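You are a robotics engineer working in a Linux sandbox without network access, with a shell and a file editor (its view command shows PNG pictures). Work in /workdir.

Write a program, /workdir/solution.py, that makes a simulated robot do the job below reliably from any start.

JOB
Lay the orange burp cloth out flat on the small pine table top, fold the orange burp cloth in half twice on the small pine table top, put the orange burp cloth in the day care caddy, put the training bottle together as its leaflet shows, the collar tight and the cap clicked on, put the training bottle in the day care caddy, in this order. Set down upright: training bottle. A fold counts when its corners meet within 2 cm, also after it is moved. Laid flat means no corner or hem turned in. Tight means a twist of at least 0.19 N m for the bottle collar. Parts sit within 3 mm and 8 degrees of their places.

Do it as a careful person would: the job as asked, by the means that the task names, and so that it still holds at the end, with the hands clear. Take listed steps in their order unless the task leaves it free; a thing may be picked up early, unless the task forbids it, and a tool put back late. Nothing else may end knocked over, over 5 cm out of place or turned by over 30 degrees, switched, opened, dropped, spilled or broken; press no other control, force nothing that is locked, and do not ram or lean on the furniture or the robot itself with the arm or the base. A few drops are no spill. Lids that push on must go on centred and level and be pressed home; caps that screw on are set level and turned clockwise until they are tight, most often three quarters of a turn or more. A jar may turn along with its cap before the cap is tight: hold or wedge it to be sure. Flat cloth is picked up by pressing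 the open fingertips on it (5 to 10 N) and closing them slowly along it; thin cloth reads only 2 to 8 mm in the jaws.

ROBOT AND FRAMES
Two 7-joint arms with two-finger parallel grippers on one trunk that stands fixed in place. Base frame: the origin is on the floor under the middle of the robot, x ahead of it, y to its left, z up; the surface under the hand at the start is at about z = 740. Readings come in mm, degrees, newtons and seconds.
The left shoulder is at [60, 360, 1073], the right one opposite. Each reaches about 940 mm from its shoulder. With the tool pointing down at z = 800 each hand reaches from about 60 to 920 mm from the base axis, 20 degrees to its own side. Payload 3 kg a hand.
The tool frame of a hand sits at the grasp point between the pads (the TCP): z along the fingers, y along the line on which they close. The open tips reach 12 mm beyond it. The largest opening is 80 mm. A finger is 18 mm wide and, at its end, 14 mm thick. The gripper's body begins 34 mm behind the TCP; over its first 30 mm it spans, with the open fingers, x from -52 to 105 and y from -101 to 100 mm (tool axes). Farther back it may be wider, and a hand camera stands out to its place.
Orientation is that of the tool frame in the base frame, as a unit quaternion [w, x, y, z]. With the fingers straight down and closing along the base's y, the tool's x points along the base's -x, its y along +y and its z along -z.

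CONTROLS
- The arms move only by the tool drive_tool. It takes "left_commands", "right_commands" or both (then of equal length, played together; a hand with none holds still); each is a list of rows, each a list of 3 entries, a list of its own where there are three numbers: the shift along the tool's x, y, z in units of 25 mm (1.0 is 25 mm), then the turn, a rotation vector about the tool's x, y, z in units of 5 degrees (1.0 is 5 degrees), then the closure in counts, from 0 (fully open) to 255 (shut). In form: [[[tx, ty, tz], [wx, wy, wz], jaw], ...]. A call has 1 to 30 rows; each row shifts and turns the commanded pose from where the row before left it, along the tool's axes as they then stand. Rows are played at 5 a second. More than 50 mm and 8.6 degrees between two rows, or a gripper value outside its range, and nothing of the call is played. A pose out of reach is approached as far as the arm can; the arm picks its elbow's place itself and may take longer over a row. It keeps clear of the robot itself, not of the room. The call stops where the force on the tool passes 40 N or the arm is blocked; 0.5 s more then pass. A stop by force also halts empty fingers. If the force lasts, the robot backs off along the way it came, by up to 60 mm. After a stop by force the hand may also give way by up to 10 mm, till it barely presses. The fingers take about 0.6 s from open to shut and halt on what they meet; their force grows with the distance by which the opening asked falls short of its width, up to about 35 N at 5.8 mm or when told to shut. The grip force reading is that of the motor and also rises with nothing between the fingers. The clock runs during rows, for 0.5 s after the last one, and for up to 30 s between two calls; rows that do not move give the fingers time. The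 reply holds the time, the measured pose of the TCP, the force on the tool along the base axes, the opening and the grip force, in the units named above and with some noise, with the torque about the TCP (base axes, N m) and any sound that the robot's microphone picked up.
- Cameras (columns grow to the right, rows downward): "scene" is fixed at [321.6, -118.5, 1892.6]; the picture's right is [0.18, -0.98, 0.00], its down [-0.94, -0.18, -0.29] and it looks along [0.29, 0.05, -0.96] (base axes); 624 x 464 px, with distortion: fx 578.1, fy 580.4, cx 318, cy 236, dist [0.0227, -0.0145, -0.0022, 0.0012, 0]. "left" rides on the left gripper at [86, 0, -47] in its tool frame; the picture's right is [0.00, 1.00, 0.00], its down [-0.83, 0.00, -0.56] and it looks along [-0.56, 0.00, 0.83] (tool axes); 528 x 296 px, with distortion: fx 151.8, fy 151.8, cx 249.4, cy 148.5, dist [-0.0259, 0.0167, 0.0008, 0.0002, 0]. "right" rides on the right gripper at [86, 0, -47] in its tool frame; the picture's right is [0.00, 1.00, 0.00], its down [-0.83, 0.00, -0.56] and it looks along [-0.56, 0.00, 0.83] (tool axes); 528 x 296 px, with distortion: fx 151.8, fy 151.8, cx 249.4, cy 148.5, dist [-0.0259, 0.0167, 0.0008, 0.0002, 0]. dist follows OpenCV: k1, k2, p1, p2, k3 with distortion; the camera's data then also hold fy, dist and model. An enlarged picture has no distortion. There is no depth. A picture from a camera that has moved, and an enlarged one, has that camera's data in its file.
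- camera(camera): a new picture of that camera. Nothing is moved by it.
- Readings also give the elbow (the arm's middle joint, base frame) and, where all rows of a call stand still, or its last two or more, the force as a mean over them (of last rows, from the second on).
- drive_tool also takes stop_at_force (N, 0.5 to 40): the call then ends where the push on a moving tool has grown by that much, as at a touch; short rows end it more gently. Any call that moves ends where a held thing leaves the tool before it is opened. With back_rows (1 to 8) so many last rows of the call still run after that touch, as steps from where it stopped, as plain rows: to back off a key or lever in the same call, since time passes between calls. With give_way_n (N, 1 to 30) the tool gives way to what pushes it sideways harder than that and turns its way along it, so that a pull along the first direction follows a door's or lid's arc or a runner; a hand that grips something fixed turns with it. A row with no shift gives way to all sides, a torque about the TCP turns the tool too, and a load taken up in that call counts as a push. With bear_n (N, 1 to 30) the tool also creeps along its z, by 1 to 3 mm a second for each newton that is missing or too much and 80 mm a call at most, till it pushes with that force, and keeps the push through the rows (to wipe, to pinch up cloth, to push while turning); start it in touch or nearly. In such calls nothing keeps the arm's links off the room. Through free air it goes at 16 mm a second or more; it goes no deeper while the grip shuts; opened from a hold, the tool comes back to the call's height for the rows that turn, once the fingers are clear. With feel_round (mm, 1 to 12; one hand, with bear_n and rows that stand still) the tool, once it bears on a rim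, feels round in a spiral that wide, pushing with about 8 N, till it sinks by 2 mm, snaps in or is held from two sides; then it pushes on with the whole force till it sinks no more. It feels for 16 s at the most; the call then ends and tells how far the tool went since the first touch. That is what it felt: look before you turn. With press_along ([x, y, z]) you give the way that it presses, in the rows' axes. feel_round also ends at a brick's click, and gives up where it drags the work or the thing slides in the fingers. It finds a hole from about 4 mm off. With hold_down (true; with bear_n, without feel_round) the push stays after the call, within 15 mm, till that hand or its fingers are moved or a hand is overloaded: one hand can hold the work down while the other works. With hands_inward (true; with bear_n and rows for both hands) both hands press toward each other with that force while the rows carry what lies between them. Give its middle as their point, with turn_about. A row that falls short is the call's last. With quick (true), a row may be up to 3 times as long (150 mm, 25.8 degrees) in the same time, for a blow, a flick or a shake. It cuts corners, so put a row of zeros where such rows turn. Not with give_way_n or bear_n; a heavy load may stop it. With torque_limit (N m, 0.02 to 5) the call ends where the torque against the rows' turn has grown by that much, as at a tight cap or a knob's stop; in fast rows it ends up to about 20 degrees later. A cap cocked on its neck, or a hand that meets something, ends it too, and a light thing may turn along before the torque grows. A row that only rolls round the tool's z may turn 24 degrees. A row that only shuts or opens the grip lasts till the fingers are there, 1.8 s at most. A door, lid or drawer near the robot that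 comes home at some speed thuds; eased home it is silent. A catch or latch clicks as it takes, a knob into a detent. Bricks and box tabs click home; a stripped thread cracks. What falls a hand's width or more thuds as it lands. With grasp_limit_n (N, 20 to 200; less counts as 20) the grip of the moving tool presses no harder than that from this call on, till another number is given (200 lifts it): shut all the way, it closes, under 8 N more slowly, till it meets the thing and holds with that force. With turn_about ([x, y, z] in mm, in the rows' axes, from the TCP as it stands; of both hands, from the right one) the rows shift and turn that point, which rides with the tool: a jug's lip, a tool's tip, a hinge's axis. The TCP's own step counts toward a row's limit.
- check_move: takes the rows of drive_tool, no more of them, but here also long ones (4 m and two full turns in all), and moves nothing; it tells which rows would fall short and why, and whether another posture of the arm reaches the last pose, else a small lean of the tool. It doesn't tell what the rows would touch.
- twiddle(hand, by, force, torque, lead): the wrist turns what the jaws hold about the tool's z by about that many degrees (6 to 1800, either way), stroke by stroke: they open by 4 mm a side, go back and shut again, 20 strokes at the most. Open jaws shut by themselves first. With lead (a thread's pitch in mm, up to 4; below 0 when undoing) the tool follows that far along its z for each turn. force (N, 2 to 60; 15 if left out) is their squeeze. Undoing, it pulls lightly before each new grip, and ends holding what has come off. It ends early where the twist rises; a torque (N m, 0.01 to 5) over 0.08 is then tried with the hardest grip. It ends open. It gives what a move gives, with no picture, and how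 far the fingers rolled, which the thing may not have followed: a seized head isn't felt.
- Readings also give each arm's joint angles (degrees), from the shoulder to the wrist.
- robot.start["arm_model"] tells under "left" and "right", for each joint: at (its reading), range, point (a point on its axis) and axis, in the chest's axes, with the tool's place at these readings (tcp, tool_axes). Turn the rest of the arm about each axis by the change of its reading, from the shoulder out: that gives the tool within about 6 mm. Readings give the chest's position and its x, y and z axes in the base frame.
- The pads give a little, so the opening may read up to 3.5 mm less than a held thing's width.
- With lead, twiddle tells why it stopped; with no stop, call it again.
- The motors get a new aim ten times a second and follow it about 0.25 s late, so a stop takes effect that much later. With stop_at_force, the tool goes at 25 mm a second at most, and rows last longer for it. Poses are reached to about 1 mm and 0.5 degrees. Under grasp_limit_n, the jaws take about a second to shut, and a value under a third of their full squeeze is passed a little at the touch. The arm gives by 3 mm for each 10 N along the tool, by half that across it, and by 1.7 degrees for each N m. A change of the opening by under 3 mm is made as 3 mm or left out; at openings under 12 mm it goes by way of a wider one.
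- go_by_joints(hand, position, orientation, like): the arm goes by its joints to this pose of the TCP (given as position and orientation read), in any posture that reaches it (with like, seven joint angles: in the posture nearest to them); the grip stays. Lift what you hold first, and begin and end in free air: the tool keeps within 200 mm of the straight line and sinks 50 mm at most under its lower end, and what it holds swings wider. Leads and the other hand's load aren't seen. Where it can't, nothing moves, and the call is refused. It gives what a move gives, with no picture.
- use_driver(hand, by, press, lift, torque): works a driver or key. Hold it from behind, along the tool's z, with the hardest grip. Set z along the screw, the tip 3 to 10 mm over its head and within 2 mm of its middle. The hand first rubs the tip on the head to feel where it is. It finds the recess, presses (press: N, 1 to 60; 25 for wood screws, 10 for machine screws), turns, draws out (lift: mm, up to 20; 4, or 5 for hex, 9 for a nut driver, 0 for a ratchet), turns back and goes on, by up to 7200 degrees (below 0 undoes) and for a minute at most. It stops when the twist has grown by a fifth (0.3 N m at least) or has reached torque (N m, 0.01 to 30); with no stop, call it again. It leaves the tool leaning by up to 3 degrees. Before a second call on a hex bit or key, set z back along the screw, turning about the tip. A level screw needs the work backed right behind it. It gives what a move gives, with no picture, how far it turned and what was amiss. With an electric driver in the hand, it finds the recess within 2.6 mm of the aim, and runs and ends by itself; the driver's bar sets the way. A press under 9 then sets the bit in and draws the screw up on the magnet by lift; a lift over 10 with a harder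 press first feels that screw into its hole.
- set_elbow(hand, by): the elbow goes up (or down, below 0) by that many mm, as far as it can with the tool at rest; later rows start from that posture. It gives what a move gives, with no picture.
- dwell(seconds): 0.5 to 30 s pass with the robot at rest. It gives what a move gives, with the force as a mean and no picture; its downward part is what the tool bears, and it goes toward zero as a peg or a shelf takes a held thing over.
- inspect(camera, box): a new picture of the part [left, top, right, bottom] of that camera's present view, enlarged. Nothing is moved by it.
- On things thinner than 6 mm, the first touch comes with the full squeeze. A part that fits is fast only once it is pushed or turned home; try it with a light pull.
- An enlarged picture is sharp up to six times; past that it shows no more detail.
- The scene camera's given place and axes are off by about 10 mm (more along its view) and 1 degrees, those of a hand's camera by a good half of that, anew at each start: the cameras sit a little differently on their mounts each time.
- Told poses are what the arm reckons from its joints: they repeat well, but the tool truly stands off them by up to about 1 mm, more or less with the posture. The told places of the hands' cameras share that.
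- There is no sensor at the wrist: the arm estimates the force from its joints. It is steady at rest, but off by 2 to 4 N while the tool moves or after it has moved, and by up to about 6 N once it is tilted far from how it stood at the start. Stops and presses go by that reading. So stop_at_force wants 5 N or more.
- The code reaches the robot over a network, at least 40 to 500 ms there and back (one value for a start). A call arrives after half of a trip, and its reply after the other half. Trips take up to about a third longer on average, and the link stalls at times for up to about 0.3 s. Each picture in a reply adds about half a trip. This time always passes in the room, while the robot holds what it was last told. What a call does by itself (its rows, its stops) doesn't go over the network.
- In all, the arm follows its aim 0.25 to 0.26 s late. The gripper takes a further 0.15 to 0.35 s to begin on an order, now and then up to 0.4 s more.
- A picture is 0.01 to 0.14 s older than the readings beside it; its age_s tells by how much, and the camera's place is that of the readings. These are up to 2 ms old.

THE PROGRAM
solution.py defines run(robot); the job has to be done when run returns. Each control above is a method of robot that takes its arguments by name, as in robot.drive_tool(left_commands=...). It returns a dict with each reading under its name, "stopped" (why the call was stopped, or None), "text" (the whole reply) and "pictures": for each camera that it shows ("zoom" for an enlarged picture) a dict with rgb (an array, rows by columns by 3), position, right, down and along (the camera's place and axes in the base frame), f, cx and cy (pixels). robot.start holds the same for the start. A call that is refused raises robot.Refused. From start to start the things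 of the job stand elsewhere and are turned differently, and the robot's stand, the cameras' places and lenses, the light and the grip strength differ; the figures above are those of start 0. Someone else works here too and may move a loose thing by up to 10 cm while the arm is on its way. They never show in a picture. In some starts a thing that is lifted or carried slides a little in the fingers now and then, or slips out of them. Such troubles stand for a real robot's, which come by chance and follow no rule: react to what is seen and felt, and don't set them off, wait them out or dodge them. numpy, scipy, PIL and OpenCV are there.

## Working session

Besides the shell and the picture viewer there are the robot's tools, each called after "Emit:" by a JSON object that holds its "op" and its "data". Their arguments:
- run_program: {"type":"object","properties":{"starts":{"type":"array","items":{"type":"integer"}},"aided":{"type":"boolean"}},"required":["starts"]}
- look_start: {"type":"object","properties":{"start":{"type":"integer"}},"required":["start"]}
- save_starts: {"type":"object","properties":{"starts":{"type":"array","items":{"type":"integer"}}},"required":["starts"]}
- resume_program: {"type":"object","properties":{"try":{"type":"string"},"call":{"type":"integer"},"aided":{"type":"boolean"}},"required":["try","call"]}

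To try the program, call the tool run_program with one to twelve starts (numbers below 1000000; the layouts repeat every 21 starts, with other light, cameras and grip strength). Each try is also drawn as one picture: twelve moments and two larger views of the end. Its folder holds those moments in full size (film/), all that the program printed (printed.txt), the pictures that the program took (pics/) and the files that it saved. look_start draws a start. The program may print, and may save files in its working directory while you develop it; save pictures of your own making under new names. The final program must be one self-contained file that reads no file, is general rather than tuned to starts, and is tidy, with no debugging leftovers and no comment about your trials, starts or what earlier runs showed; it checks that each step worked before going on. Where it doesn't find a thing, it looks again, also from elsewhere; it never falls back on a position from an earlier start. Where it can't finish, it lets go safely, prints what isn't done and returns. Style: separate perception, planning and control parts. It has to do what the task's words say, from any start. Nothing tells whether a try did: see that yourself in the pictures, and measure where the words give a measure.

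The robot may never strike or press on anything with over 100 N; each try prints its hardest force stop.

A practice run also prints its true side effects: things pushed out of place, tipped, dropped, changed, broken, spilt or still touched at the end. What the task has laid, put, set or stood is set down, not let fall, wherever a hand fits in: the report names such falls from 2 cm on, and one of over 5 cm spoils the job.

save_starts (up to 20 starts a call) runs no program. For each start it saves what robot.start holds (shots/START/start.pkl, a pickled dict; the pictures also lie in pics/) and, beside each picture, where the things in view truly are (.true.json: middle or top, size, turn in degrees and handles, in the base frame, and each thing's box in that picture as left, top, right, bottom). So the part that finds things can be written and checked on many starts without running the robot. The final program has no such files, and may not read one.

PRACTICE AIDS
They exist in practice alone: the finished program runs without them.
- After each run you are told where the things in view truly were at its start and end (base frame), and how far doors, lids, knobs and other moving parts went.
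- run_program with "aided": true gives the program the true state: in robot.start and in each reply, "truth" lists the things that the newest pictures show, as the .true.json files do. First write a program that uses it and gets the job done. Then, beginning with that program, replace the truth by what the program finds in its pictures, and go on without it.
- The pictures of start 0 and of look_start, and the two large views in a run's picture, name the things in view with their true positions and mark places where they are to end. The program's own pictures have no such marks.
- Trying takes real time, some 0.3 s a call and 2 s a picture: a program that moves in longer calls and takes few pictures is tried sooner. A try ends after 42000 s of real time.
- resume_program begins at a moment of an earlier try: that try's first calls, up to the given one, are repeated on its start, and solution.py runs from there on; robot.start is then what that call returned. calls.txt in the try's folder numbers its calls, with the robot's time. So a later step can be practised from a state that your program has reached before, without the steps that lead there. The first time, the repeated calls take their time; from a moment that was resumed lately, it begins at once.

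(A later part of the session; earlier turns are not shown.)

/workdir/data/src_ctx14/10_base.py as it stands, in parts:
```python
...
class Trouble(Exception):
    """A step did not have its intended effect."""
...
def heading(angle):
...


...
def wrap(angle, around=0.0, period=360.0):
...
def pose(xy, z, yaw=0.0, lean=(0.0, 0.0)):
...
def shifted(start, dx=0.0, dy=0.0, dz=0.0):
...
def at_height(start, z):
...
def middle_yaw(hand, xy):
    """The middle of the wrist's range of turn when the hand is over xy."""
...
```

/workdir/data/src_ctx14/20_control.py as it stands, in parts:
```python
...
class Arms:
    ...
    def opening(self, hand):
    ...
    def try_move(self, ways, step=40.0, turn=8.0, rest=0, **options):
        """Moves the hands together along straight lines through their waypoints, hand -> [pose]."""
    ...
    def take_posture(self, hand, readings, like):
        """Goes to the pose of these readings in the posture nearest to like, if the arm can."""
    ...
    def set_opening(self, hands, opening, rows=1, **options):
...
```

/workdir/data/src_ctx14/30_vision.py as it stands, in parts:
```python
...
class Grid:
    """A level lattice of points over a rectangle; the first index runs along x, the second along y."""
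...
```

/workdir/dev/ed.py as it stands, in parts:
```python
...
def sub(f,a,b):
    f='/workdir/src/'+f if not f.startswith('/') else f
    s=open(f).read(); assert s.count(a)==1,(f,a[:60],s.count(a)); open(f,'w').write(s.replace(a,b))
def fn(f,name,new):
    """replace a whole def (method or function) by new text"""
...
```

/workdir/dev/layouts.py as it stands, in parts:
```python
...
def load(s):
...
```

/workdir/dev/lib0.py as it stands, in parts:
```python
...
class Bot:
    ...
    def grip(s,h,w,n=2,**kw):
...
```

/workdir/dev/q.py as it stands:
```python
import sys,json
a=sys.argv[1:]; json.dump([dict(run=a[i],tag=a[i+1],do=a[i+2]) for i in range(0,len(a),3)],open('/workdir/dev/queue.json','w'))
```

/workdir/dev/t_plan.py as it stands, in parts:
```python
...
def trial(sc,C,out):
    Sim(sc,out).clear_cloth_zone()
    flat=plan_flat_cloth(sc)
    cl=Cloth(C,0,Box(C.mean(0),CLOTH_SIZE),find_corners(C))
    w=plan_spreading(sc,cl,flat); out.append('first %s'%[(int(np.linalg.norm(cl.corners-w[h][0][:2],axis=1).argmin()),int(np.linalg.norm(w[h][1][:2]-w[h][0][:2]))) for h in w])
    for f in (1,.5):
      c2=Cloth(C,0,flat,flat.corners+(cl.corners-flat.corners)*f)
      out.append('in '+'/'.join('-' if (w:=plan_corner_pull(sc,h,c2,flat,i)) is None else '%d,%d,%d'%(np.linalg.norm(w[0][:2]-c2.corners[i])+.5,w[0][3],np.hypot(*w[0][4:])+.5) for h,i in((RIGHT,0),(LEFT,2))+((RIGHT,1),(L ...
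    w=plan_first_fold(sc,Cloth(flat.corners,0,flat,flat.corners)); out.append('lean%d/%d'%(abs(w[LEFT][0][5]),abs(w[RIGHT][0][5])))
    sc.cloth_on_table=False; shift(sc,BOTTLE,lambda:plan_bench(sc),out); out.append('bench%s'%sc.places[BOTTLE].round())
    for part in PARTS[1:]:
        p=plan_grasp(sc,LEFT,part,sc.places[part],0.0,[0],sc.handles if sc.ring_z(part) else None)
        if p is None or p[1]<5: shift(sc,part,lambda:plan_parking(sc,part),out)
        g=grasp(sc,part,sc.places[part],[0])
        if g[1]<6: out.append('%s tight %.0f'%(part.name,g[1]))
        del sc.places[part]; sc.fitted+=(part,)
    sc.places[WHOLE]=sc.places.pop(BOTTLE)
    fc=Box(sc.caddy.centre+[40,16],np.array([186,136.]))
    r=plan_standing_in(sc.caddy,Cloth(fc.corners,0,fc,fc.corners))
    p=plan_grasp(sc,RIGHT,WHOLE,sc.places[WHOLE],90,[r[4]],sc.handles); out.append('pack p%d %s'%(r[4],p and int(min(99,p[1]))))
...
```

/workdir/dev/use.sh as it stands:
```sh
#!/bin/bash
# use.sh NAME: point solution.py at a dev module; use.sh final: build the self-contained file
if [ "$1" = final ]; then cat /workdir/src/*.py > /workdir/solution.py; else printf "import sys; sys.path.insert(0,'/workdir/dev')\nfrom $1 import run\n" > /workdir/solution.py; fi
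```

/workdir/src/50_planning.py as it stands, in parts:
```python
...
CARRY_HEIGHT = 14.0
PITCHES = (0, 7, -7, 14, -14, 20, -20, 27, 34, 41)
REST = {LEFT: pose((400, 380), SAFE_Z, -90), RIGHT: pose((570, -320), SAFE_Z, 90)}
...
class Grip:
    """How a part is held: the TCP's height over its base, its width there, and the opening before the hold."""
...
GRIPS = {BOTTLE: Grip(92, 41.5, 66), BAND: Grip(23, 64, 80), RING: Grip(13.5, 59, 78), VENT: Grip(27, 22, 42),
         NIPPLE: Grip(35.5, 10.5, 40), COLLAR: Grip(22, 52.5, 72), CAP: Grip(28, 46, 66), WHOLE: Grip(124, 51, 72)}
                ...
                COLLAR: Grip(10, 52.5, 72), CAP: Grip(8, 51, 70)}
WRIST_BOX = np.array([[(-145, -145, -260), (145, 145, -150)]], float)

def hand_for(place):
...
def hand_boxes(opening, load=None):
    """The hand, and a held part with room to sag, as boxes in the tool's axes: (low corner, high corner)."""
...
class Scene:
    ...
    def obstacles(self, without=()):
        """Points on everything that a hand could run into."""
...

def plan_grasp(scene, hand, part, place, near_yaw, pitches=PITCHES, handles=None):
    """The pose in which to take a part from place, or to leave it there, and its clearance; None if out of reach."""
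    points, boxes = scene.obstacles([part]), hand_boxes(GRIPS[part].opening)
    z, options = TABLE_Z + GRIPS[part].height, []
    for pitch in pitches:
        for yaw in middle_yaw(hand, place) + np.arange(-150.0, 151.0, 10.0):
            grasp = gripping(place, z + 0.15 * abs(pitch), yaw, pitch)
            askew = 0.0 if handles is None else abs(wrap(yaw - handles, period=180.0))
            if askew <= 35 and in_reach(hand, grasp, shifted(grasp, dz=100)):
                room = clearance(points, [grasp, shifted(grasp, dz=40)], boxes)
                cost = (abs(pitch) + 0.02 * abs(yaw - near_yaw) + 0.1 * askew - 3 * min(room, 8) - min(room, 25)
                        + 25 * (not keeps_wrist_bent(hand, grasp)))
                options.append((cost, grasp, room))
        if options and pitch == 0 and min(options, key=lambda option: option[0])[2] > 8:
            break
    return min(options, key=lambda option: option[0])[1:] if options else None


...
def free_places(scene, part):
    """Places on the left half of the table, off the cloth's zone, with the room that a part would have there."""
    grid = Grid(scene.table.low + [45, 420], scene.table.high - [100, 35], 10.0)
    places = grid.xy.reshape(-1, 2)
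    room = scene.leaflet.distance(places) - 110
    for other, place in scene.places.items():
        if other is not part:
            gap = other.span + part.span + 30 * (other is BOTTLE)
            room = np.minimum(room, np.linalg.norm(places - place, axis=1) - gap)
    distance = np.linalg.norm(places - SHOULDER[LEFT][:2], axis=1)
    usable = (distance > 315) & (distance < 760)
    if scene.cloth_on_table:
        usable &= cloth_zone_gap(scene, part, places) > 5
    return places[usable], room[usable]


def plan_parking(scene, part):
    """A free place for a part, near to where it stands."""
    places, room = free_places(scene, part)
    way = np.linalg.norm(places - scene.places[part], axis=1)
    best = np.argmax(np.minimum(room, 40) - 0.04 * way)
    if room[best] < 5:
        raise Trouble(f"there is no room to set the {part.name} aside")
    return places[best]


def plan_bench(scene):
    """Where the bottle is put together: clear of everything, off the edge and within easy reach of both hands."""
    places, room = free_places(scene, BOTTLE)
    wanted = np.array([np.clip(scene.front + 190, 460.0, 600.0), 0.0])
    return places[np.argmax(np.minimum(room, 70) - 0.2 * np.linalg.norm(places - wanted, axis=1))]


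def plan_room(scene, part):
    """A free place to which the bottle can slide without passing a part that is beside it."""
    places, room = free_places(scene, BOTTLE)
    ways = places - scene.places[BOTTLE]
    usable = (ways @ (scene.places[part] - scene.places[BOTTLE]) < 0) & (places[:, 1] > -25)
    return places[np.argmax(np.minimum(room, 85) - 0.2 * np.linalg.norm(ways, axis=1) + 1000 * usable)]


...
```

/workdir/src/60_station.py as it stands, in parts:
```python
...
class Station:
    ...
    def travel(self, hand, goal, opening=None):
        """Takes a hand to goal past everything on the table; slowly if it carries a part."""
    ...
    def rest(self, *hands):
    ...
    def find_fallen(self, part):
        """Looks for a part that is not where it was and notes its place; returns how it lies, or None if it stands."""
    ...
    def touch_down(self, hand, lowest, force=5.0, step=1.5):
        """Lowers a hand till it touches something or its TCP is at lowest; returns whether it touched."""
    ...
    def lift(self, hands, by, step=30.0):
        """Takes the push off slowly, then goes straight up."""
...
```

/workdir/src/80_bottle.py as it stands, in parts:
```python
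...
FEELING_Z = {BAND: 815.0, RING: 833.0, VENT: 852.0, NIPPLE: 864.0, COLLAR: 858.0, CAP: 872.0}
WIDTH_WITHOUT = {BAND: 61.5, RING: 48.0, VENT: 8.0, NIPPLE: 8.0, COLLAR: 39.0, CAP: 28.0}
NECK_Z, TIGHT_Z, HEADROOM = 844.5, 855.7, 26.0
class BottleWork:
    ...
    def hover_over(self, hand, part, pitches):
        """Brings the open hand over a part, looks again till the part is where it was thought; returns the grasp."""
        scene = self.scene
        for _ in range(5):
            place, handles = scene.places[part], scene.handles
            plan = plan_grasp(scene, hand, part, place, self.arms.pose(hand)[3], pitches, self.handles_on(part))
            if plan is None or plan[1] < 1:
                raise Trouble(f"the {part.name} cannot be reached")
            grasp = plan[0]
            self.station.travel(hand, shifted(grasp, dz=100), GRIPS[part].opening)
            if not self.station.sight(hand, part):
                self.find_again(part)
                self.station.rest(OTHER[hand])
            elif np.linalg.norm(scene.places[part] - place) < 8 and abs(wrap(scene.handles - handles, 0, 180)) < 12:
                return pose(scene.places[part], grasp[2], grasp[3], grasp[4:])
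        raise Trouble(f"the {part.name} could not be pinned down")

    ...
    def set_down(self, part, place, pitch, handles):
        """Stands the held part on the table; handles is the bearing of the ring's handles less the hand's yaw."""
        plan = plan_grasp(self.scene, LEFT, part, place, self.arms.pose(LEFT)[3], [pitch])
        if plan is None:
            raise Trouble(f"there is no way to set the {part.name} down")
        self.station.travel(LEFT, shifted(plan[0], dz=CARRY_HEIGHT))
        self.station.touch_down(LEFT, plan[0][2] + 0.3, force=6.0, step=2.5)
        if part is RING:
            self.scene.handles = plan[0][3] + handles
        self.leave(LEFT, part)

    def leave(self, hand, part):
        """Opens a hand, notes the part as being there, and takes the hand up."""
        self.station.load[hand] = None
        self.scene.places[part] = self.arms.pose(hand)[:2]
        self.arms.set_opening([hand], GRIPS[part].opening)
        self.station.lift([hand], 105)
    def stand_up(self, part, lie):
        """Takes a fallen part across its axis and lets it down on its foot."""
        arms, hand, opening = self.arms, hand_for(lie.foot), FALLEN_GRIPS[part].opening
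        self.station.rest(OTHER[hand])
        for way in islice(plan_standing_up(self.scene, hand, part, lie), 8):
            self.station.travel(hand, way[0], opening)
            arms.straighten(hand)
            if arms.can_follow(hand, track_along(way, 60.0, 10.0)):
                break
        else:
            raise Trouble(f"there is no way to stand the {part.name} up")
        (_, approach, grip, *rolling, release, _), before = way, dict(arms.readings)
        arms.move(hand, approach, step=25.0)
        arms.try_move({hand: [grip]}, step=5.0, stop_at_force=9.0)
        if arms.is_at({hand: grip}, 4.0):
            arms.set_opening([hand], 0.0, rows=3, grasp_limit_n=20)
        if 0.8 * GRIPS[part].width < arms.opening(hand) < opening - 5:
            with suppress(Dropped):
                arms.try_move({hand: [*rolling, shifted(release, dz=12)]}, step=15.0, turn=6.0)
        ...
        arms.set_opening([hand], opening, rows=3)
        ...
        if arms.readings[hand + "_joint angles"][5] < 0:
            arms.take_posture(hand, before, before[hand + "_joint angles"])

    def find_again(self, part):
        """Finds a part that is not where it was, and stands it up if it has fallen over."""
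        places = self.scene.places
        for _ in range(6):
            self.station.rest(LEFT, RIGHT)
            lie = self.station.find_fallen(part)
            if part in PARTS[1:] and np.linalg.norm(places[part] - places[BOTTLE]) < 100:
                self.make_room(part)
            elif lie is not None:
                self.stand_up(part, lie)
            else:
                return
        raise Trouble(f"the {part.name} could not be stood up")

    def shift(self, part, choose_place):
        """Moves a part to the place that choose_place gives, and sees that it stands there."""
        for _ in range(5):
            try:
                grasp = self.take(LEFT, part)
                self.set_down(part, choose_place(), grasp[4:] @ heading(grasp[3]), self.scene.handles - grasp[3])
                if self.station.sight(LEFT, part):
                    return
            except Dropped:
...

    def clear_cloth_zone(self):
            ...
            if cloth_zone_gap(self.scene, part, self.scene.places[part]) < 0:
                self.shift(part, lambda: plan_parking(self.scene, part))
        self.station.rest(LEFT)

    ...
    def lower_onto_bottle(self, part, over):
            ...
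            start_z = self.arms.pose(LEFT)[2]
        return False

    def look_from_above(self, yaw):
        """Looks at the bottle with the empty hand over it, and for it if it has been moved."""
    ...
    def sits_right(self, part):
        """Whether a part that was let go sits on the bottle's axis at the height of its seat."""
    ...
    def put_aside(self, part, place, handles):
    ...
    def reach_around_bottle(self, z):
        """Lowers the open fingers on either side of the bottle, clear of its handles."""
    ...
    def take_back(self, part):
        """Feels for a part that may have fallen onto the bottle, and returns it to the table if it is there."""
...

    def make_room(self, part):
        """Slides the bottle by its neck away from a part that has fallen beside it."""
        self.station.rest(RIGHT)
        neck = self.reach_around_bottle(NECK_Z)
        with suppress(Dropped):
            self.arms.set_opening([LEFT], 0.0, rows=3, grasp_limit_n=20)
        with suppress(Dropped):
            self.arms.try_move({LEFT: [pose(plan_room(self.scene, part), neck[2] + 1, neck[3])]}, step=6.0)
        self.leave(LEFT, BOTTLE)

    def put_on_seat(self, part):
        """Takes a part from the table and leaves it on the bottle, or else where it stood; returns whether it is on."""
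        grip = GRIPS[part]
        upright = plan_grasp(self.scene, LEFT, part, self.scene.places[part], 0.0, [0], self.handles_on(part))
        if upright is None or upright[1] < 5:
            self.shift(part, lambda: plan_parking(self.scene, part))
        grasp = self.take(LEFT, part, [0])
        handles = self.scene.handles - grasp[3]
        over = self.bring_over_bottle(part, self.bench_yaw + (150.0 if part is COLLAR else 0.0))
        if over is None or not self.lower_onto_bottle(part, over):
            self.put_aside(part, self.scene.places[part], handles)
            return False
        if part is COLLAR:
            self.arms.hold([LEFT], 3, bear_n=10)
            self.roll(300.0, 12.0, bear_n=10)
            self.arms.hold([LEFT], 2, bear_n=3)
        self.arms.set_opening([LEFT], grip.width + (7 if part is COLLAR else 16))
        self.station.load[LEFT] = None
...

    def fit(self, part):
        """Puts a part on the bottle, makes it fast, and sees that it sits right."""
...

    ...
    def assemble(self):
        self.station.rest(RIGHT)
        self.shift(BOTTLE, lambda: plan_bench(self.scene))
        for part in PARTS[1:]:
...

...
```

```bash
cd /workdir/dev && python - <<'E'
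from ed import *
B='80_bottle.py'; P='50_planning.py'
sub(P,'''def plan_grasp(scene, hand, part, place, near_yaw, pitches=PITCHES, handles=None):''','''def plan_grasp(scene, hand, part, place, near_yaw, pitches=PITCHES, handles=None, grip=None):''')
sub(P,'''    points, boxes = scene.obstacles([part]), hand_boxes(GRIPS[part].opening)
    z, options = TABLE_Z + GRIPS[part].height, []''','''    grip = grip or GRIPS[part]
    points, boxes, z, options = scene.obstacles([part]), hand_boxes(grip.opening), TABLE_Z + grip.height, []''')
sub(P,'''WRIST_BOX =''','''ANY_GRIP = Grip(26, 0, FULL_OPENING)
WRIST_BOX =''')
sub(P,'''Grid(scene.table.low + [45, 420], scene''','''Grid((scene.front + 45, -20), scene''')
sub(P,'Places on the left half of the table,',"Places on the left hand's side,")
fn(P,'plan_bench','''def plan_bench(scene, part):
    """A place to work on a part: clear of everything, off the edge and within easy reach of both hands."""
    places, room = free_places(scene, part)
    wanted = np.array([np.clip(scene.front + 190, 460.0, 600.0), 0.0])
    return places[np.argmax(np.minimum(room, 70) - 0.2 * np.linalg.norm(places - wanted, axis=1))]
''')
sub(P,'''    usable = (ways @ (scene.places[part] - scene.places[BOTTLE]) < 0) & (places[:, 1] > -25)
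    return places[np.argmax(np.minimum(room, 85) - 0.2 * np.linalg.norm(ways, axis=1) + 1000 * usable)]''','''    blocked = ways @ (scene.places[part] - scene.places[BOTTLE]) > 0
    return places[np.argmax(np.minimum(room, 85) - 0.2 * np.linalg.norm(ways, axis=1) - 1000 * blocked)]''')
sub(B,'''                raise Trouble(f"the {part.name} cannot be reached")
            grasp = plan[0]''','''                self.make_room(part)
                continue
            grasp = plan[0]''')
sub(B,'''        else:
            raise Trouble(f"there is no way to stand the {part.name} up")''','''        else:
            return False''')
sub(B,'''"""Takes a fallen part across its axis and lets it down on its foot."""''','''"""Takes a fallen part across its axis and lets it down on its foot; returns whether there was room for that."""''')
sub(B,'''            arms.take_posture(hand, before, before[hand + "_joint angles"])
''','''            arms.take_posture(hand, before, before[hand + "_joint angles"])
        return True

    def bring_into_open(self, part, lie):
        """Takes a fallen part from above and leaves it, still lying, where there is room around it."""
        scene, station, hand = self.scene, self.station, hand_for(lie.foot)
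        lengthways = lie.toward if part in (BOTTLE, WHOLE) else None
        plan = plan_grasp(scene, hand, part, scene.places[part], REST[hand][3], PITCHES, lengthways, ANY_GRIP)
        if plan is None or plan[1] < 1:
            raise Trouble(f"the fallen {part.name} cannot be reached")
        grasp, place = plan[0], plan_bench(scene, part)
        station.travel(hand, shifted(grasp, dz=100), FULL_OPENING)
        station.touch_down(hand, grasp[2], force=6.0, step=5.0)
        with suppress(Dropped):
            self.arms.set_opening([hand], 0.0, rows=3, grasp_limit_n=20)
            station.load[hand] = part
            station.lift([hand], CARRY_HEIGHT)
            station.travel(hand, pose(place, grasp[2] + CARRY_HEIGHT, middle_yaw(hand, place)))
            station.touch_down(hand, grasp[2], force=6.0, step=2.5)
        self.leave(hand, part)

    def is_beside_bottle(self, part):
        return part in PARTS[1:] and np.linalg.norm(self.scene.places[part] - self.scene.places[BOTTLE]) < 120
''')
fn(B,'make_room','')
fn(B,'find_again','''    def make_room(self, part):
        """Slides the bottle by its neck away from a part that cannot be reached beside it."""
        if not self.is_beside_bottle(part):
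            raise Trouble(f"the {part.name} cannot be reached")
        self.station.rest(RIGHT)
        neck = self.reach_around_bottle(NECK_Z)
        with suppress(Dropped):
            self.arms.set_opening([LEFT], 0.0, rows=3, grasp_limit_n=20)
            self.arms.try_move({LEFT: [pose(plan_room(self.scene, part), neck[2] + 1, neck[3])]}, step=6.0)
        self.leave(LEFT, BOTTLE)
        self.look_from_above(neck[3])

    def find_again(self, part):
        """Finds a part that is not where it was, and stands it up if it has fallen over."""
        for _ in range(7):
            self.station.rest(LEFT, RIGHT)
            lie = self.station.find_fallen(part)
            if lie is None:
                return
            if self.stand_up(part, lie):
                continue
            if self.is_beside_bottle(part):
                self.make_room(part)
            else:
                self.bring_into_open(part, lie)
        raise Trouble(f"the {part.name} could not be stood up")
''')
sub(B,'''                self.find_again(part)
            self.look_from_above(self.bench_yaw)
''','''                self.find_again(part)
            self.restore_under(part)
''')
sub(B,'''    def fit(self, part):''','''    def restore_under(self, part):
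        """After a failed try with a part, puts back the loose part under it if that has come off the bottle."""
        scene, under = self.scene, PARTS[PARTS.index(part) - 1]
        if under not in (VENT, NIPPLE):
            self.look_from_above(self.bench_yaw)
        elif not self.sits_right(under):
            scene.fitted, scene.places[under] = scene.fitted[:-1], scene.places[part]
            self.shift(part, plan_parking)
            self.find_again(under)
            self.restore_under(under)
            self.fit(under)

    def fit(self, part):''')
s=open('/workdir/src/'+B).read()
s=s.replace('lambda: plan_parking(self.scene, part)','plan_parking').replace('lambda: plan_bench(self.scene)','plan_bench')
s=s.replace('''                self.set_down(part, choose_place(), grasp[4:] @ heading(grasp[3]), self.scene.handles - grasp[3])''','''                pitch = grasp[4:] @ heading(grasp[3])
                self.set_down(part, choose_place(self.scene, part), pitch, self.scene.handles - grasp[3])''')
open('/workdir/src/'+B,'w').write(s)
E
sed -i 's/plan_bench(sc)/plan_bench(sc,BOTTLE)/g' t_*.py top.py; grep -n "plan_bench\|lambda: *plan" *.py | cut -c1-140; cat t_plan.py | head -50; cd ..; python dev/q.py 131_start258 packed "drop_each([None,3,52,None,14,12],0)"; dev/use.sh slip
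```

```text
bench.py:5:        st.survey(); b=BottleWork(st); b.clear_cloth_zone(); keep(st,'x'); b.shift(BOTTLE,lambda:plan_parking(st.scene,BOTTLE,Fal
t_near.py:9:    if tag=='packed': sc.places[BOTTLE]=plan_bench(sc,BOTTLE)
t_plan.py:42:    sc.cloth_on_table=False; shift(sc,BOTTLE,lambda:plan_bench(sc,BOTTLE),out); out.append('bench%s'%sc.places[BOTTLE].round())
t_plan.py:45:        if p is None or p[1]<5: shift(sc,part,lambda:plan_parking(sc,part),out)
t_up.py:9:            sc.places[BOTTLE]=plan_bench(sc,BOTTLE) if part is not BOTTLE else sc.places[BOTTLE]
wrap.py:44:    for n in('find_table','find_caddy','find_leaflet','plan_parking','plan_bench','plan_low_carry','find_hem','find_halves'): tra
"""offline planning test on the layouts (and shuffled ones)"""
from devlib import *; import layouts
K=build(); globals().update({k:v for k,v in K.__dict__.items() if not k.startswith('__')})
NM=dict(zip(PARTS,['training bottle','name band','handle ring','air vent','bottle nipple','bottle collar','travel cap']))
LEAF={0:(920.8,-24.1,-2.1),2:(991.3,-43.7,8.6),8:(999.5,-159.9,-4.1),13:(940.9,46.7,-3.8)}
def scene_of(s,rng=None):
    T=layouts.load(s); c=np.array(T['small pine table top']['top'][:2]); L=T.get('bottle leaflet')
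    lf=Box(np.array(L['centre'][:2]),LEAFLET_SIZE,L['yaw']+90) if L else Box(np.array(LEAF[s][:2]),LEAFLET_SIZE,LEAF[s][2]) if s in LEAF else Box(c+[200,20],LEAFLET_SIZE,0)
    sc=Scene(Box(c,TABLE_SIZE),Box(np.array(T['day care caddy']['centre'][:2]),CADDY_SIZE,T['day care caddy']['yaw']+90),lf,{p:np.array(T[NM[p]]['centre'][:2]) for p in PARTS},handles=T['handle ring']['yaw'])
    C=np.array(T['orange burp cloth']['own_corners'])[:,:2]
    if rng is not None:
        T2=layouts.load(rng.integers(21)); c2=np.array(T2['small pine table top']['top'][:2])
        for _ in range(100):
            sc.places={p:np.array(T2[NM[p]]['centre'][:2])-c2+c+rng.normal(0,8,2) for p in PARTS}
            if min(lf.distance(v)-p.span for p,v in sc.places.items())>10: break
            T2=layouts.load(rng.integers(21)); c2=np.array(T2['small pine table top']['top'][:2])
        sc.handles=rng.uniform(0,180)
    return sc,C
def grasp(sc,part,place,pitches=PITCHES):
    p=plan_grasp(sc,LEFT,part,place,-90,pitches,sc.handles if sc.ring_z(part) else None)
    if p is None or p[1]<1: raise Trouble(f'{part.name} unreachable {p and p[1]} at {place}')
    return p
def shift(sc,part,choose,out):
    g=grasp(sc,part,sc.places[part]); pitch=g[0][4:]@heading(g[0][3]); to=choose()
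    p=plan_grasp(sc,LEFT,part,to,g[0][3],[pitch])
    if p is None: raise Trouble(f'{part.name} no set-down pitch {pitch} at {to}')
    out.append('%s p%d r%d/%d'%(part.name.split()[-1],pitch,min(g[1],99),min(p[1],99)))
    if part is RING: sc.handles+=p[0][3]-g[0][3]
    sc.places[part]=to
class Sim(BottleWork):
    def __init__(s,sc,out): s.scene=sc; s.out=out; s.station=types.SimpleNamespace(rest=lambda *a:0)
    def shift(s,part,choose): shift(s.scene,part,choose,s.out)
def trial(sc,C,out):
    Sim(sc,out).clear_cloth_zone()
    flat=plan_flat_cloth(sc)
    cl=Cloth(C,0,Box(C.mean(0),CLOTH_SIZE),find_corners(C))
    w=plan_spreading(sc,cl,flat); out.append('first %s'%[(int(np.linalg.norm(cl.corners-w[h][0][:2],axis=1).argmin()),int(np.linalg.norm(w[h][1][:2]-w[h][0][:2]))) for h in w])
    for f in (1,.5):
      c2=Cloth(C,0,flat,flat.corners+(cl.corners-flat.corners)*f)
      out.append('in '+'/'.join('-' if (w:=plan_corner_pull(sc,h,c2,flat,i)) is None else '%d,%d,%d'%(np.linalg.norm(w[0][:2]-c2.corners[i])+.5,w[0][3],np.hypot(*w[0][4:])+.5) for h,i in((RIGHT,0),(LEFT,2))+((RIGHT,1),(LEFT,3))*(f<1)))
    w=plan_first_fold(sc,Cloth(flat.corners,0,flat,flat.corners)); out.append('lean%d/%d'%(abs(w[LEFT][0][5]),abs(w[RIGHT][0][5])))
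    sc.cloth_on_table=False; shift(sc,BOTTLE,lambda:plan_bench(sc,BOTTLE),out); out.append('bench%s'%sc.places[BOTTLE].round())
    for part in PARTS[1:]:
        p=plan_grasp(sc,LEFT,part,sc.places[part],0.0,[0],sc.handles if sc.ring_z(part) else None)
        if p is None or p[1]<5: shift(sc,part,lambda:plan_parking(sc,part),out)
        g=grasp(sc,part,sc.places[part],[0])
        if g[1]<6: out.append('%s tight %.0f'%(part.name,g[1]))
        del sc.places[part]; sc.fitted+=(part,)
    sc.places[WHOLE]=sc.places.pop(BOTTLE)
    fc=Box(sc.caddy.centre+[40,16],np.array([186,136.]))
```

Emit:
{"op": "resume_program", "data": {"try": "131_start258", "call": 278, "aided": true}}

```text
start 258: the program ran to its end; ended at 569 s after 70 calls; force stops 1, the hardest at 40 N; side effects: tb bottle is still touched; tb handles is still touched; picture: runs/137_start258/film.png
truly, at the start (base frame, mm): orange burp cloth middle [548.0, -111.0, 751.0], its own corners [[453.0, -210.0, 741.0], [689.0, -277.0, 746.0], [645.0, -9.0, 741.0], [406.0, 54.0, 742.0]], 60% lying open; small pine table top top [710.0, -82.0, 740.0], turned 90.0 degrees; day caddy top [570.0, -395.0, 744.0], turned -90.0 degrees; training bottle middle [638.0, 298.0, 789.0], turned 152.0 degrees; name band middle [759.0, 211.0, 749.0], turned 62.0 degrees; handle ring middle [455.0, 172.0, 757.0], turned 56.0 degrees; air vent middle [477.0, 317.0, 751.0], turned 66.0 degrees; bottle nipple middle [637.0, 177.0, 758.0], turned 46.0 degrees; bottle collar middle [741.0, 377.0, 752.0], turned 99.0 degrees; travel cap middle [741.0, 84.0, 761.0], turned -97.0 degrees; day care caddy middle [570.0, -395.0, 770.0], turned -90.0 degrees; bottle leaflet middle [943.0, 0.0, 873.0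], turned -88.0 degrees; lemon bar middle [500.0, 483.0, 754.0], turned -89.0 degrees
truly, at the end (base frame, mm): orange burp cloth middle [584.0, -396.0, 747.0], its own corners [[494.0, -335.0, 745.0], [492.0, -338.0, 745.0], [502.0, -333.0, 748.0], [486.0, -333.0, 746.0]], 27% lying open; small pine table top top [710.0, -82.0, 740.0], turned 90.0 degrees; day caddy top [570.0, -395.0, 744.0], turned -90.0 degrees; training bottle middle [506.0, 166.0, 789.0], turned -175.0 degrees; name band middle [507.0, 166.0, 754.0], turned 72.0 degrees; handle ring middle [514.0, 170.0, 847.0], turned 119.0 degrees; bottle nipple middle [637.0, 177.0, 758.0], turned 46.0 degrees; bottle collar middle [741.0, 377.0, 752.0], turned 99.0 degrees; travel cap middle [741.0, 84.0, 761.0], turned -97.0 degrees; lemon bar middle [500.0, 483.0, 754.0], turned -89.0 degrees; day care caddy middle [570.0, -395.0, 770.0], turned -90.0 degrees; chocolate chip blondie middle [610.0, 483.0, 754.0], turned -93.0 degrees; small baking sheet middle [555.0, 520.0, 746.0], turned -90.0 degrees; fudge brownie middle [500.0, 558.0, 754.0], turned -87.0 degrees; raspberry bar middle [610.0, 558.0, 754.0], turned -91.0 degrees; bottle leaflet middle [943.0, 0.0, 873.0], turned -88.0 degrees
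```

```bash
cd /workdir && grep ^137 dev/results.txt; grep -E "make_room|take_back|stand_up|bring_into|restore_|! " runs/137*/steps.log | cut -c1-200
```

```text
137 handle ring off 3 -> [ 4.5  8.6 12. ] tilt 29
137 TROUBLE a hand did not get where it was sent (stopped in row 5 (left hand): the force on the tool passed its limit at 40 N (the readings are from after the stop); the commanded pose is now the measured one)
54 ! put_on_seat handle ring test
70 ! set_down handle ring [515.1 160. ] 0.00 0.00 a hand did not get where it was sent (stopped in row 5 (left hand): the force on the tool passed its limit at 40 N (the readings are from after the st
70 ! put_aside handle ring [515.1 160. ] 0.00 a hand did not get where it was sent (stopped in row 5 (left hand): the force on the tool passed its limit at 40 N (the readings are from after the stop);
70 ! take_back handle ring a hand did not get where it was sent (stopped in row 5 (left hand): the force on the tool passed its limit at 40 N (the readings are from after the stop); the commanded pose
70 ! fit handle ring a hand did not get where it was sent (stopped in row 5 (left hand): the force on the tool passed its limit at 40 N (the readings are from after the stop); the commanded pose is no
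70 ! assemble a hand did not get where it was sent (stopped in row 5 (left hand): the force on the tool passed its limit at 40 N (the readings are from after the stop); the commanded pose is now the m
```

```bash
cd /workdir && grep -E "^(5[4-9]|6[0-9]|70) " runs/137*/calls.log | cut -c1-170; sed -n '/^54/,$p' runs/137*/steps.log | cut -c1-170 | head
```

```text
54 None camera {'camera': 'left'} 
55 541.3 drive_tool  l[1] [535.3, 3.7, 877.4] F[0.4, -1.7, -0.2] Tz0.03 w80.2 g0.0 E[224, 243, 1331] ["left joints allow a turn about the tool's z of: [200.0, -200.0]"]
56 542.3 drive_tool  l[2] [535.6, 3.8, 887.4] F[0.7, -1.1, -0.6] Tz-0.05 w80.2 g0.1 E[220, 246, 1335] ["left joints allow a turn about the tool's z of: [200.0, -200.0]"]
57 543.8 drive_tool  l[4] [535.2, 3.4, 983.1] F[2.2, -2.6, 0.0] Tz0.02 w80.2 g0.0 E[184, 272, 1362] ["left joints allow a turn about the tool's z of: [170.0, -170.0]"]
58 544.7 drive_tool  l[1] [534.8, 3.8, 949.7] F[0.6, -1.1, 1.7] Tz0.05 w80.2 g0.1 E[196, 265, 1354] ["left joints allow a turn about the tool's z of: [170.0, -170.0]"]
59 545.6 drive_tool  l[1] [535.8, 0.1, 949.9] F[1.2, 0.1, 1.3] Tz0.06 w80.2 g0.0 E[198, 262, 1351] ["left joints allow a turn about the tool's z of: [170.0, -170.0]"]
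60 546.7 drive_tool  l[2] [535.6, 0.3, 907.9] F[2.5, 0.4, 2.0] Tz-0.01 w80.2 g0.1 E[210, 249, 1341] ["left joints allow a turn about the tool's z of: [200.0, -200.0]"]
61 None inspect {'camera': 'left', 'box': [77, 81, 426, 276]} 
62 550.7 drive_tool {'stop_at_force': 6.0} l[15] [536.2, -0.0, 832.5] F[-0.1, -1.5, 0.8] Tz0.08 w80.2 g0.1 E[241, 226, 1310] ["left joints allow a turn about the tool's z
63 551.6 drive_tool  l[1] [536.2, -0.1, 833.0] F[-0.1, -1.4, 0.8] Tz0.07 w80.2 g0.1 E[240, 228, 1311] ["left joints allow a turn about the tool's z of: [200.0, -200.0]"]
64 552.5 drive_tool  l[1] [536.2, -0.1, 832.9] F[-0.1, -1.4, 0.7] Tz0.07 w80.2 g0.1 E[240, 228, 1311] ["left joints allow a turn about the tool's z of: [200.0, -200.0]"]
65 555.8 drive_tool {'grasp_limit_n': 20} l[3] [536.2, -0.2, 833.0] F[-0.1, -1.5, 0.6] Tz0.07 w50.2 g15.5 E[240, 228, 1311] ["left joints allow a turn about the tool's z 
66 561.5 drive_tool  l[1] [536.2, -0.2, 832.9] F[-0.1, -1.5, 0.4] Tz0.07 w50.2 g19.1 E[240, 228, 1311] ["left joints allow a turn about the tool's z of: [200.0, -200.0]"]
67 562.6 drive_tool  l[2] [536.1, -0.2, 841.8] F[-0.1, -0.2, -1.3] Tz0.04 w50.2 g18.4 E[237, 229, 1315] ["left joints allow a turn about the tool's z of: [200.0, -200.0]"
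68 563.7 drive_tool  l[2] [535.7, 0.0, 878.0] F[-0.6, 1.2, -0.4] Tz0.04 w49.8 g18.9 E[223, 241, 1330] ["left joints allow a turn about the tool's z of: [200.0, -200.0]"]
69 566.8 drive_tool  l[12] [515.3, 159.6, 878.0] F[2.2, -0.8, -0.4] Tz-0.01 w49.8 g18.6 E[184, 299, 1368] ["left joints allow a turn about the tool's z of: [190.0, -150.0
70 568.5 drive_tool  l[8] [515.4, 159.5, 830.5] F[0.3, -0.3, 1.0] Tz0.05 w59.7 g0.1 E[214, 282, 1350] ["left joints allow a turn about the tool's z of: [220.0, -180.0]", 
54 ! put_on_seat handle ring test
57 leave left handle ring -> None
61 find_upright ((name band 744.00)) [515.5 -19.6] [556.5  21.4] -> ([535.5   0.2] 0.37) (err [ 0.5 -0.8] tz 745.00 tilt 0)
61 look_from_above -81.89 ->
62 reach_around_bottle 833.00 -> [536.2  -0.  832.5 -81.9  -0.1   0.2]
66 plan_parking handle ring -> [515.1 160. ]
70 ! set_down handle ring [515.1 160. ] 0.00 0.00 a hand did not get where it was sent (stopped in row 5 (left hand): the force on the tool passed its limit at 40 N (the 
70 ! put_aside handle ring [515.1 160. ] 0.00 a hand did not get where it was sent (stopped in row 5 (left hand): the force on the tool passed its limit at 40 N (the read
70 ! take_back handle ring a hand did not get where it was sent (stopped in row 5 (left hand): the force on the tool passed its limit at 40 N (the readings are from after
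70 ! fit handle ring a hand did not get where it was sent (stopped in row 5 (left hand): the force on the tool passed its limit at 40 N (the readings are from after the s
```

```bash
cd /workdir/dev && python - <<'E'
from ed import *
B='80_bottle.py'
sub(B,'''        self.station.travel(LEFT, shifted(plan[0], dz=CARRY_HEIGHT))
        self.station.touch_down(LEFT, plan[0][2] + 0.3, force=6.0, step=2.5)
''','''        self.station.travel(LEFT, at_height(plan[0], max(self.arms.pose(LEFT)[2], plan[0][2] + CARRY_HEIGHT)))
        self.station.touch_down(LEFT, plan[0][2] + 0.3, force=6.0, step=2.5)
''')
fn(B,'reach_around_bottle','''    def reach_around_bottle(self, z, turn=0.0):
        """Lowers the open fingers on either side of the bottle, clear of its handles; returns the hand's pose."""
        yaw = self.scene.handles if RING in self.scene.fitted else self.bench_yaw + turn
        self.arms.asked_opening[LEFT] = FULL_OPENING
        self.look_from_above(wrap(yaw, self.bench_yaw, 180.0))
        self.station.touch_down(LEFT, z, force=6.0, step=5.0)
        return self.arms.pose(LEFT)
''')
fn(B,'take_back','''    def take_back(self, part, turn):
        """Feels for a part on the bottle and returns it to the table; tells whether there was anything to feel."""
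        middle = self.reach_around_bottle(FEELING_Z[part], turn)
        with suppress(Dropped):
            for aside in np.outer((0, 12, -12), heading(middle[3])):
                self.arms.set_opening([LEFT], FULL_OPENING)
                self.arms.try_move({LEFT: [shifted(middle, *aside)]}, step=5.0)
                self.arms.set_opening([LEFT], WIDTH_WITHOUT[part] - 1.5, rows=3, grasp_limit_n=20)
                if self.arms.opening(LEFT) > WIDTH_WITHOUT[part]:
                    self.arms.set_opening([LEFT], 0.0)
                    self.station.load[LEFT] = part
                    self.put_aside(part, plan_parking(self.scene, part), 0.0)
                    return True
        self.leave(LEFT, part)
        return False

    def recover(self, part):
        """Deals with a part that slipped on its way to the bottle; returns whether it has fallen into its seat."""
        self.leave(LEFT, part)
        for turn in (0.0, 50.0, -50.0):
            if np.linalg.norm(self.scene.places[part] - self.scene.places[BOTTLE]) > 40:
                break
            if part is BAND and self.sits_right(part):
                return True
            if not self.take_back(part, turn):
                break
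            self.look_from_above(self.bench_yaw)
        self.find_again(part)
        return False
''')
sub(B,'''                self.leave(LEFT, part)
                if np.linalg.norm(self.scene.places[part] - self.scene.places[BOTTLE]) < 40:
                    if part is BAND and self.sits_right(part):
                        break
                    self.take_back(part)
                self.find_again(part)
''','''                if self.recover(part):
                    break
''')
E
sed -i 's/def shift(s,part,choose): shift(s.scene,part,choose,s.out)/def shift(s,part,choose): shift(s.scene,part,lambda:choose(s.scene,part),s.out)/' t_plan.py; cd ..; python dev/q.py 131_start258 packed "drop_each([None,3,52,None,14,12],0)"  131_start253 packed "drop_each([66,5,8,52,10,50],1)"; dev/use.sh slip
```

```text
(no output)
```

Emit:
{"op": "resume_program", "data": {"try": "131_start258", "call": 278, "aided": true}}

```text
start 258: the program ran to its end; ended at 1022 s after 372 calls; force stops 1, the hardest at 40 N; side effects: none; picture: runs/138_start258/film.png
truly, at the start (base frame, mm): orange burp cloth middle [548.0, -111.0, 751.0], its own corners [[453.0, -210.0, 741.0], [689.0, -277.0, 746.0], [645.0, -9.0, 741.0], [406.0, 54.0, 742.0]], 60% lying open; small pine table top top [710.0, -82.0, 740.0], turned 90.0 degrees; day caddy top [570.0, -395.0, 744.0], turned -90.0 degrees; training bottle middle [638.0, 298.0, 789.0], turned 152.0 degrees; name band middle [759.0, 211.0, 749.0], turned 62.0 degrees; handle ring middle [455.0, 172.0, 757.0], turned 56.0 degrees; air vent middle [477.0, 317.0, 751.0], turned 66.0 degrees; bottle nipple middle [637.0, 177.0, 758.0], turned 46.0 degrees; bottle collar middle [741.0, 377.0,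 752.0], turned 99.0 degrees; travel cap middle [741.0, 84.0, 761.0], turned -97.0 degrees; day care caddy middle [570.0, -395.0, 770.0], turned -90.0 degrees; bottle leaflet middle [943.0, 0.0, 873.0], turned -88.0 degrees; lemon bar middle [500.0, 483.0, 754.0], turned -89.0 degrees
truly, at the end (base frame, mm): orange burp cloth middle [584.0, -396.0, 747.0], its own corners [[494.0, -335.0, 745.0], [492.0, -338.0, 745.0], [502.0, -333.0, 748.0], [486.0, -333.0, 746.0]], 27% lying open; small pine table top top [710.0, -82.0, 740.0], turned 90.0 degrees; day caddy top [570.0, -395.0, 744.0], turned -90.0 degrees; training bottle middle [526.0, 0.0, 789.0], turned 154.0 degrees; name band middle [527.0, -1.0, 754.0], turned 38.0 degrees; handle ring middle [526.0, 0.0, 835.0], turned 94.0 degrees; air vent middle [527.0, 0.0, 839.0], turned -147.0 degrees; bottle nipple middle [634.0, 82.0, 758.0], turned 19.0 degrees; bottle collar middle [635.0, 83.0, 752.0], turned -177.0 degrees; travel cap middle [741.0, 84.0, 761.0], turned -97.0 degrees; day care caddy middle [570.0, -395.0, 770.0], turned -90.0 degrees; bottle leaflet middle [943.0, 0.0, 873.0], turned -88.0 degrees
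```

Emit:
{"op": "resume_program", "data": {"try": "131_start253", "call": 303, "aided": true}}

```text
start 253: the program ran to its end; ended at 1312 s after 513 calls; force stops 0; side effects: tb nipple is still touched; picture: runs/139_start253/film.png
truly, at the start (base frame, mm): orange burp cloth middle [664.0, -87.0, 751.0], its own corners [[559.0, -176.0, 741.0], [785.0, -268.0, 745.0], [772.0, 3.0, 741.0], [542.0, 93.0, 742.0]], 60% lying open; small pine table top top [760.0, -83.0, 740.0], turned 90.0 degrees; day caddy top [620.0, -395.0, 744.0], turned -90.0 degrees; training bottle middle [644.0, 123.0, 789.0], turned -90.0 degrees; name band middle [821.0, 211.0, 749.0], turned -139.0 degrees; handle ring middle [440.0, 296.0, 757.0], turned -94.0 degrees; air vent middle [556.0, 186.0, 751.0], turned -126.0 degrees; bottle nipple middle [464.0, 176.0, 758.0], turned -54.0 degrees; bottle collar middle [561.0, 299.0, 752.0], turned -146.0 degrees; travel cap middle [712.0, 296.0, 761.0], turned -85.0 degrees; day care caddy middle [620.0, -395.0, 770.0], turned -90.0 degrees; lemon bar middle [550.0, 483.0, 754.0], turned -89.0 degrees; bottle leaflet middle [953.0, -76.0, 873.0], turned -96.0 degrees; chocolate chip blondie middle [660.0, 483.0, 754.0], turned -93.0 degrees; small baking sheet middle [605.0, 520.0, 746.0], turned -90.0 degrees; fudge brownie middle [550.0, 558.0, 754.0], turned -87.0 degrees
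truly, at the end (base frame, mm): orange burp cloth middle [635.0, -393.0, 747.0], its own corners [[546.0, -329.0, 745.0], [545.0, -330.0, 745.0], [551.0, -333.0, 749.0], [536.0, -332.0, 746.0]], 27% lying open; small pine table top top [760.0, -83.0, 740.0], turned 90.0 degrees; day caddy top [620.0, -395.0, 744.0], turned -90.0 degrees; training bottle middle [662.0, 38.0, 789.0], turned -92.0 degrees; name band middle [662.0, 38.0, 754.0], turned -118.0 degrees; handle ring middle [662.0, 38.0, 835.0], turned -56.0 degrees; air vent middle [662.0, 39.0, 839.0], turned -131.0 degrees; bottle nipple middle [662.0, 37.0, 874.0], turned 173.0 degrees; bottle collar middle [561.0, 299.0, 752.0], turned -146.0 degrees; travel cap middle [712.0, 296.0, 761.0], turned -85.0 degrees; bottle leaflet middle [955.0, -76.0, 873.0], turned -96.0 degrees; day care caddy middle [620.0, -395.0, 770.0], turned -90.0 degrees
```

```bash
cd /workdir && grep -E "^13[89]" dev/results.txt; grep -hE "make_room|take_back|stand_up|bring_into|restore_|! " runs/13[89]*/steps.log | cut -c1-160
```

```text
138 handle ring off 3 -> [-0.4  6.1 13. ] tilt 19
138 air vent off 52 -> [ 90.4 100.8 -84. ] tilt 141
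138 collar off 14 -> [10.4  4.9 24.5] tilt 40
138 TROUBLE the collar cannot be reached
139 name band off 66 -> [-64.2  -4.6  -4. ] tilt 0
139 handle ring off 5 -> [-83.4 -52.7 -78. ] tilt 0
139 air vent off 8 -> [ 0.4 -0.7  8. ] tilt 31
139 nipple off 52 -> [ 121.9  -44.7 -106.5] tilt 116
139 TROUBLE a hand did not get where it was sent (out of reach)
55 ! put_on_seat handle ring test
75 take_back handle ring 0.00 -> True
101 restore_under handle ring -> None
135 ! put_on_seat air vent test
158 restore_under air vent -> None
171 ! offset_in_hand air vent the air vent slipped out of the hand
171 ! bring_over_bottle air vent -82.27 the air vent slipped out of the hand
171 ! put_on_seat air vent the air vent slipped out of the hand
192 take_back air vent 0.00 -> True
218 restore_under air vent -> None
242 restore_under air vent -> None
296 ! put_on_seat collar test
318 take_back collar 0.00 -> True
352 stand_up collar Lie[636.3  77.8 753.1] t30 b335 -> True
372 ! make_room collar the collar cannot be reached
372 ! hover_over left collar (0 7 -7 14 -14 20 -20 27 34 41) the collar cannot be reached
372 ! take left collar the collar cannot be reached
372 ! shift collar the collar cannot be reached
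372 ! restore_under collar the collar cannot be reached
372 ! fit collar the collar cannot be reached
372 ! assemble the collar cannot be reached
34 ! put_on_seat name band test
68 restore_under name band -> None
78 make_room name band -> None
167 ! put_on_seat handle ring test
187 take_back handle ring 0.00 -> False
216 restore_under handle ring -> None
250 ! put_on_seat air vent test
271 take_back air vent 0.00 -> True
297 restore_under air vent -> None
332 ! put_on_seat nipple test
364 stand_up nipple Lie[799.8  -8.8 759.6] t115 b160 -> False
379 bring_into_open nipple Lie[799.8  -8.8 759.6] t115 b160 -> None
409 stand_up nipple Lie[817.4  -3.2 759.6] t115 b195 -> False
423 bring_into_open nipple Lie[817.4  -3.2 759.6] t115 b195 -> None
466 stand_up nipple Lie[519.6  13.2 759.6] t115 b260 -> True
498 restore_under nipple -> None
513 ! lower_onto_bottle nipple [662.9  39.2 911.5 -73.    0.    0. ] a hand did not get where it was sent (out of reach)
513 ! put_on_seat nipple a hand did not get where it was sent (out of reach)
513 ! fit nipple a hand did not get where it was sent (out of reach)
513 ! assemble a hand did not get where it was sent (out of reach)
```

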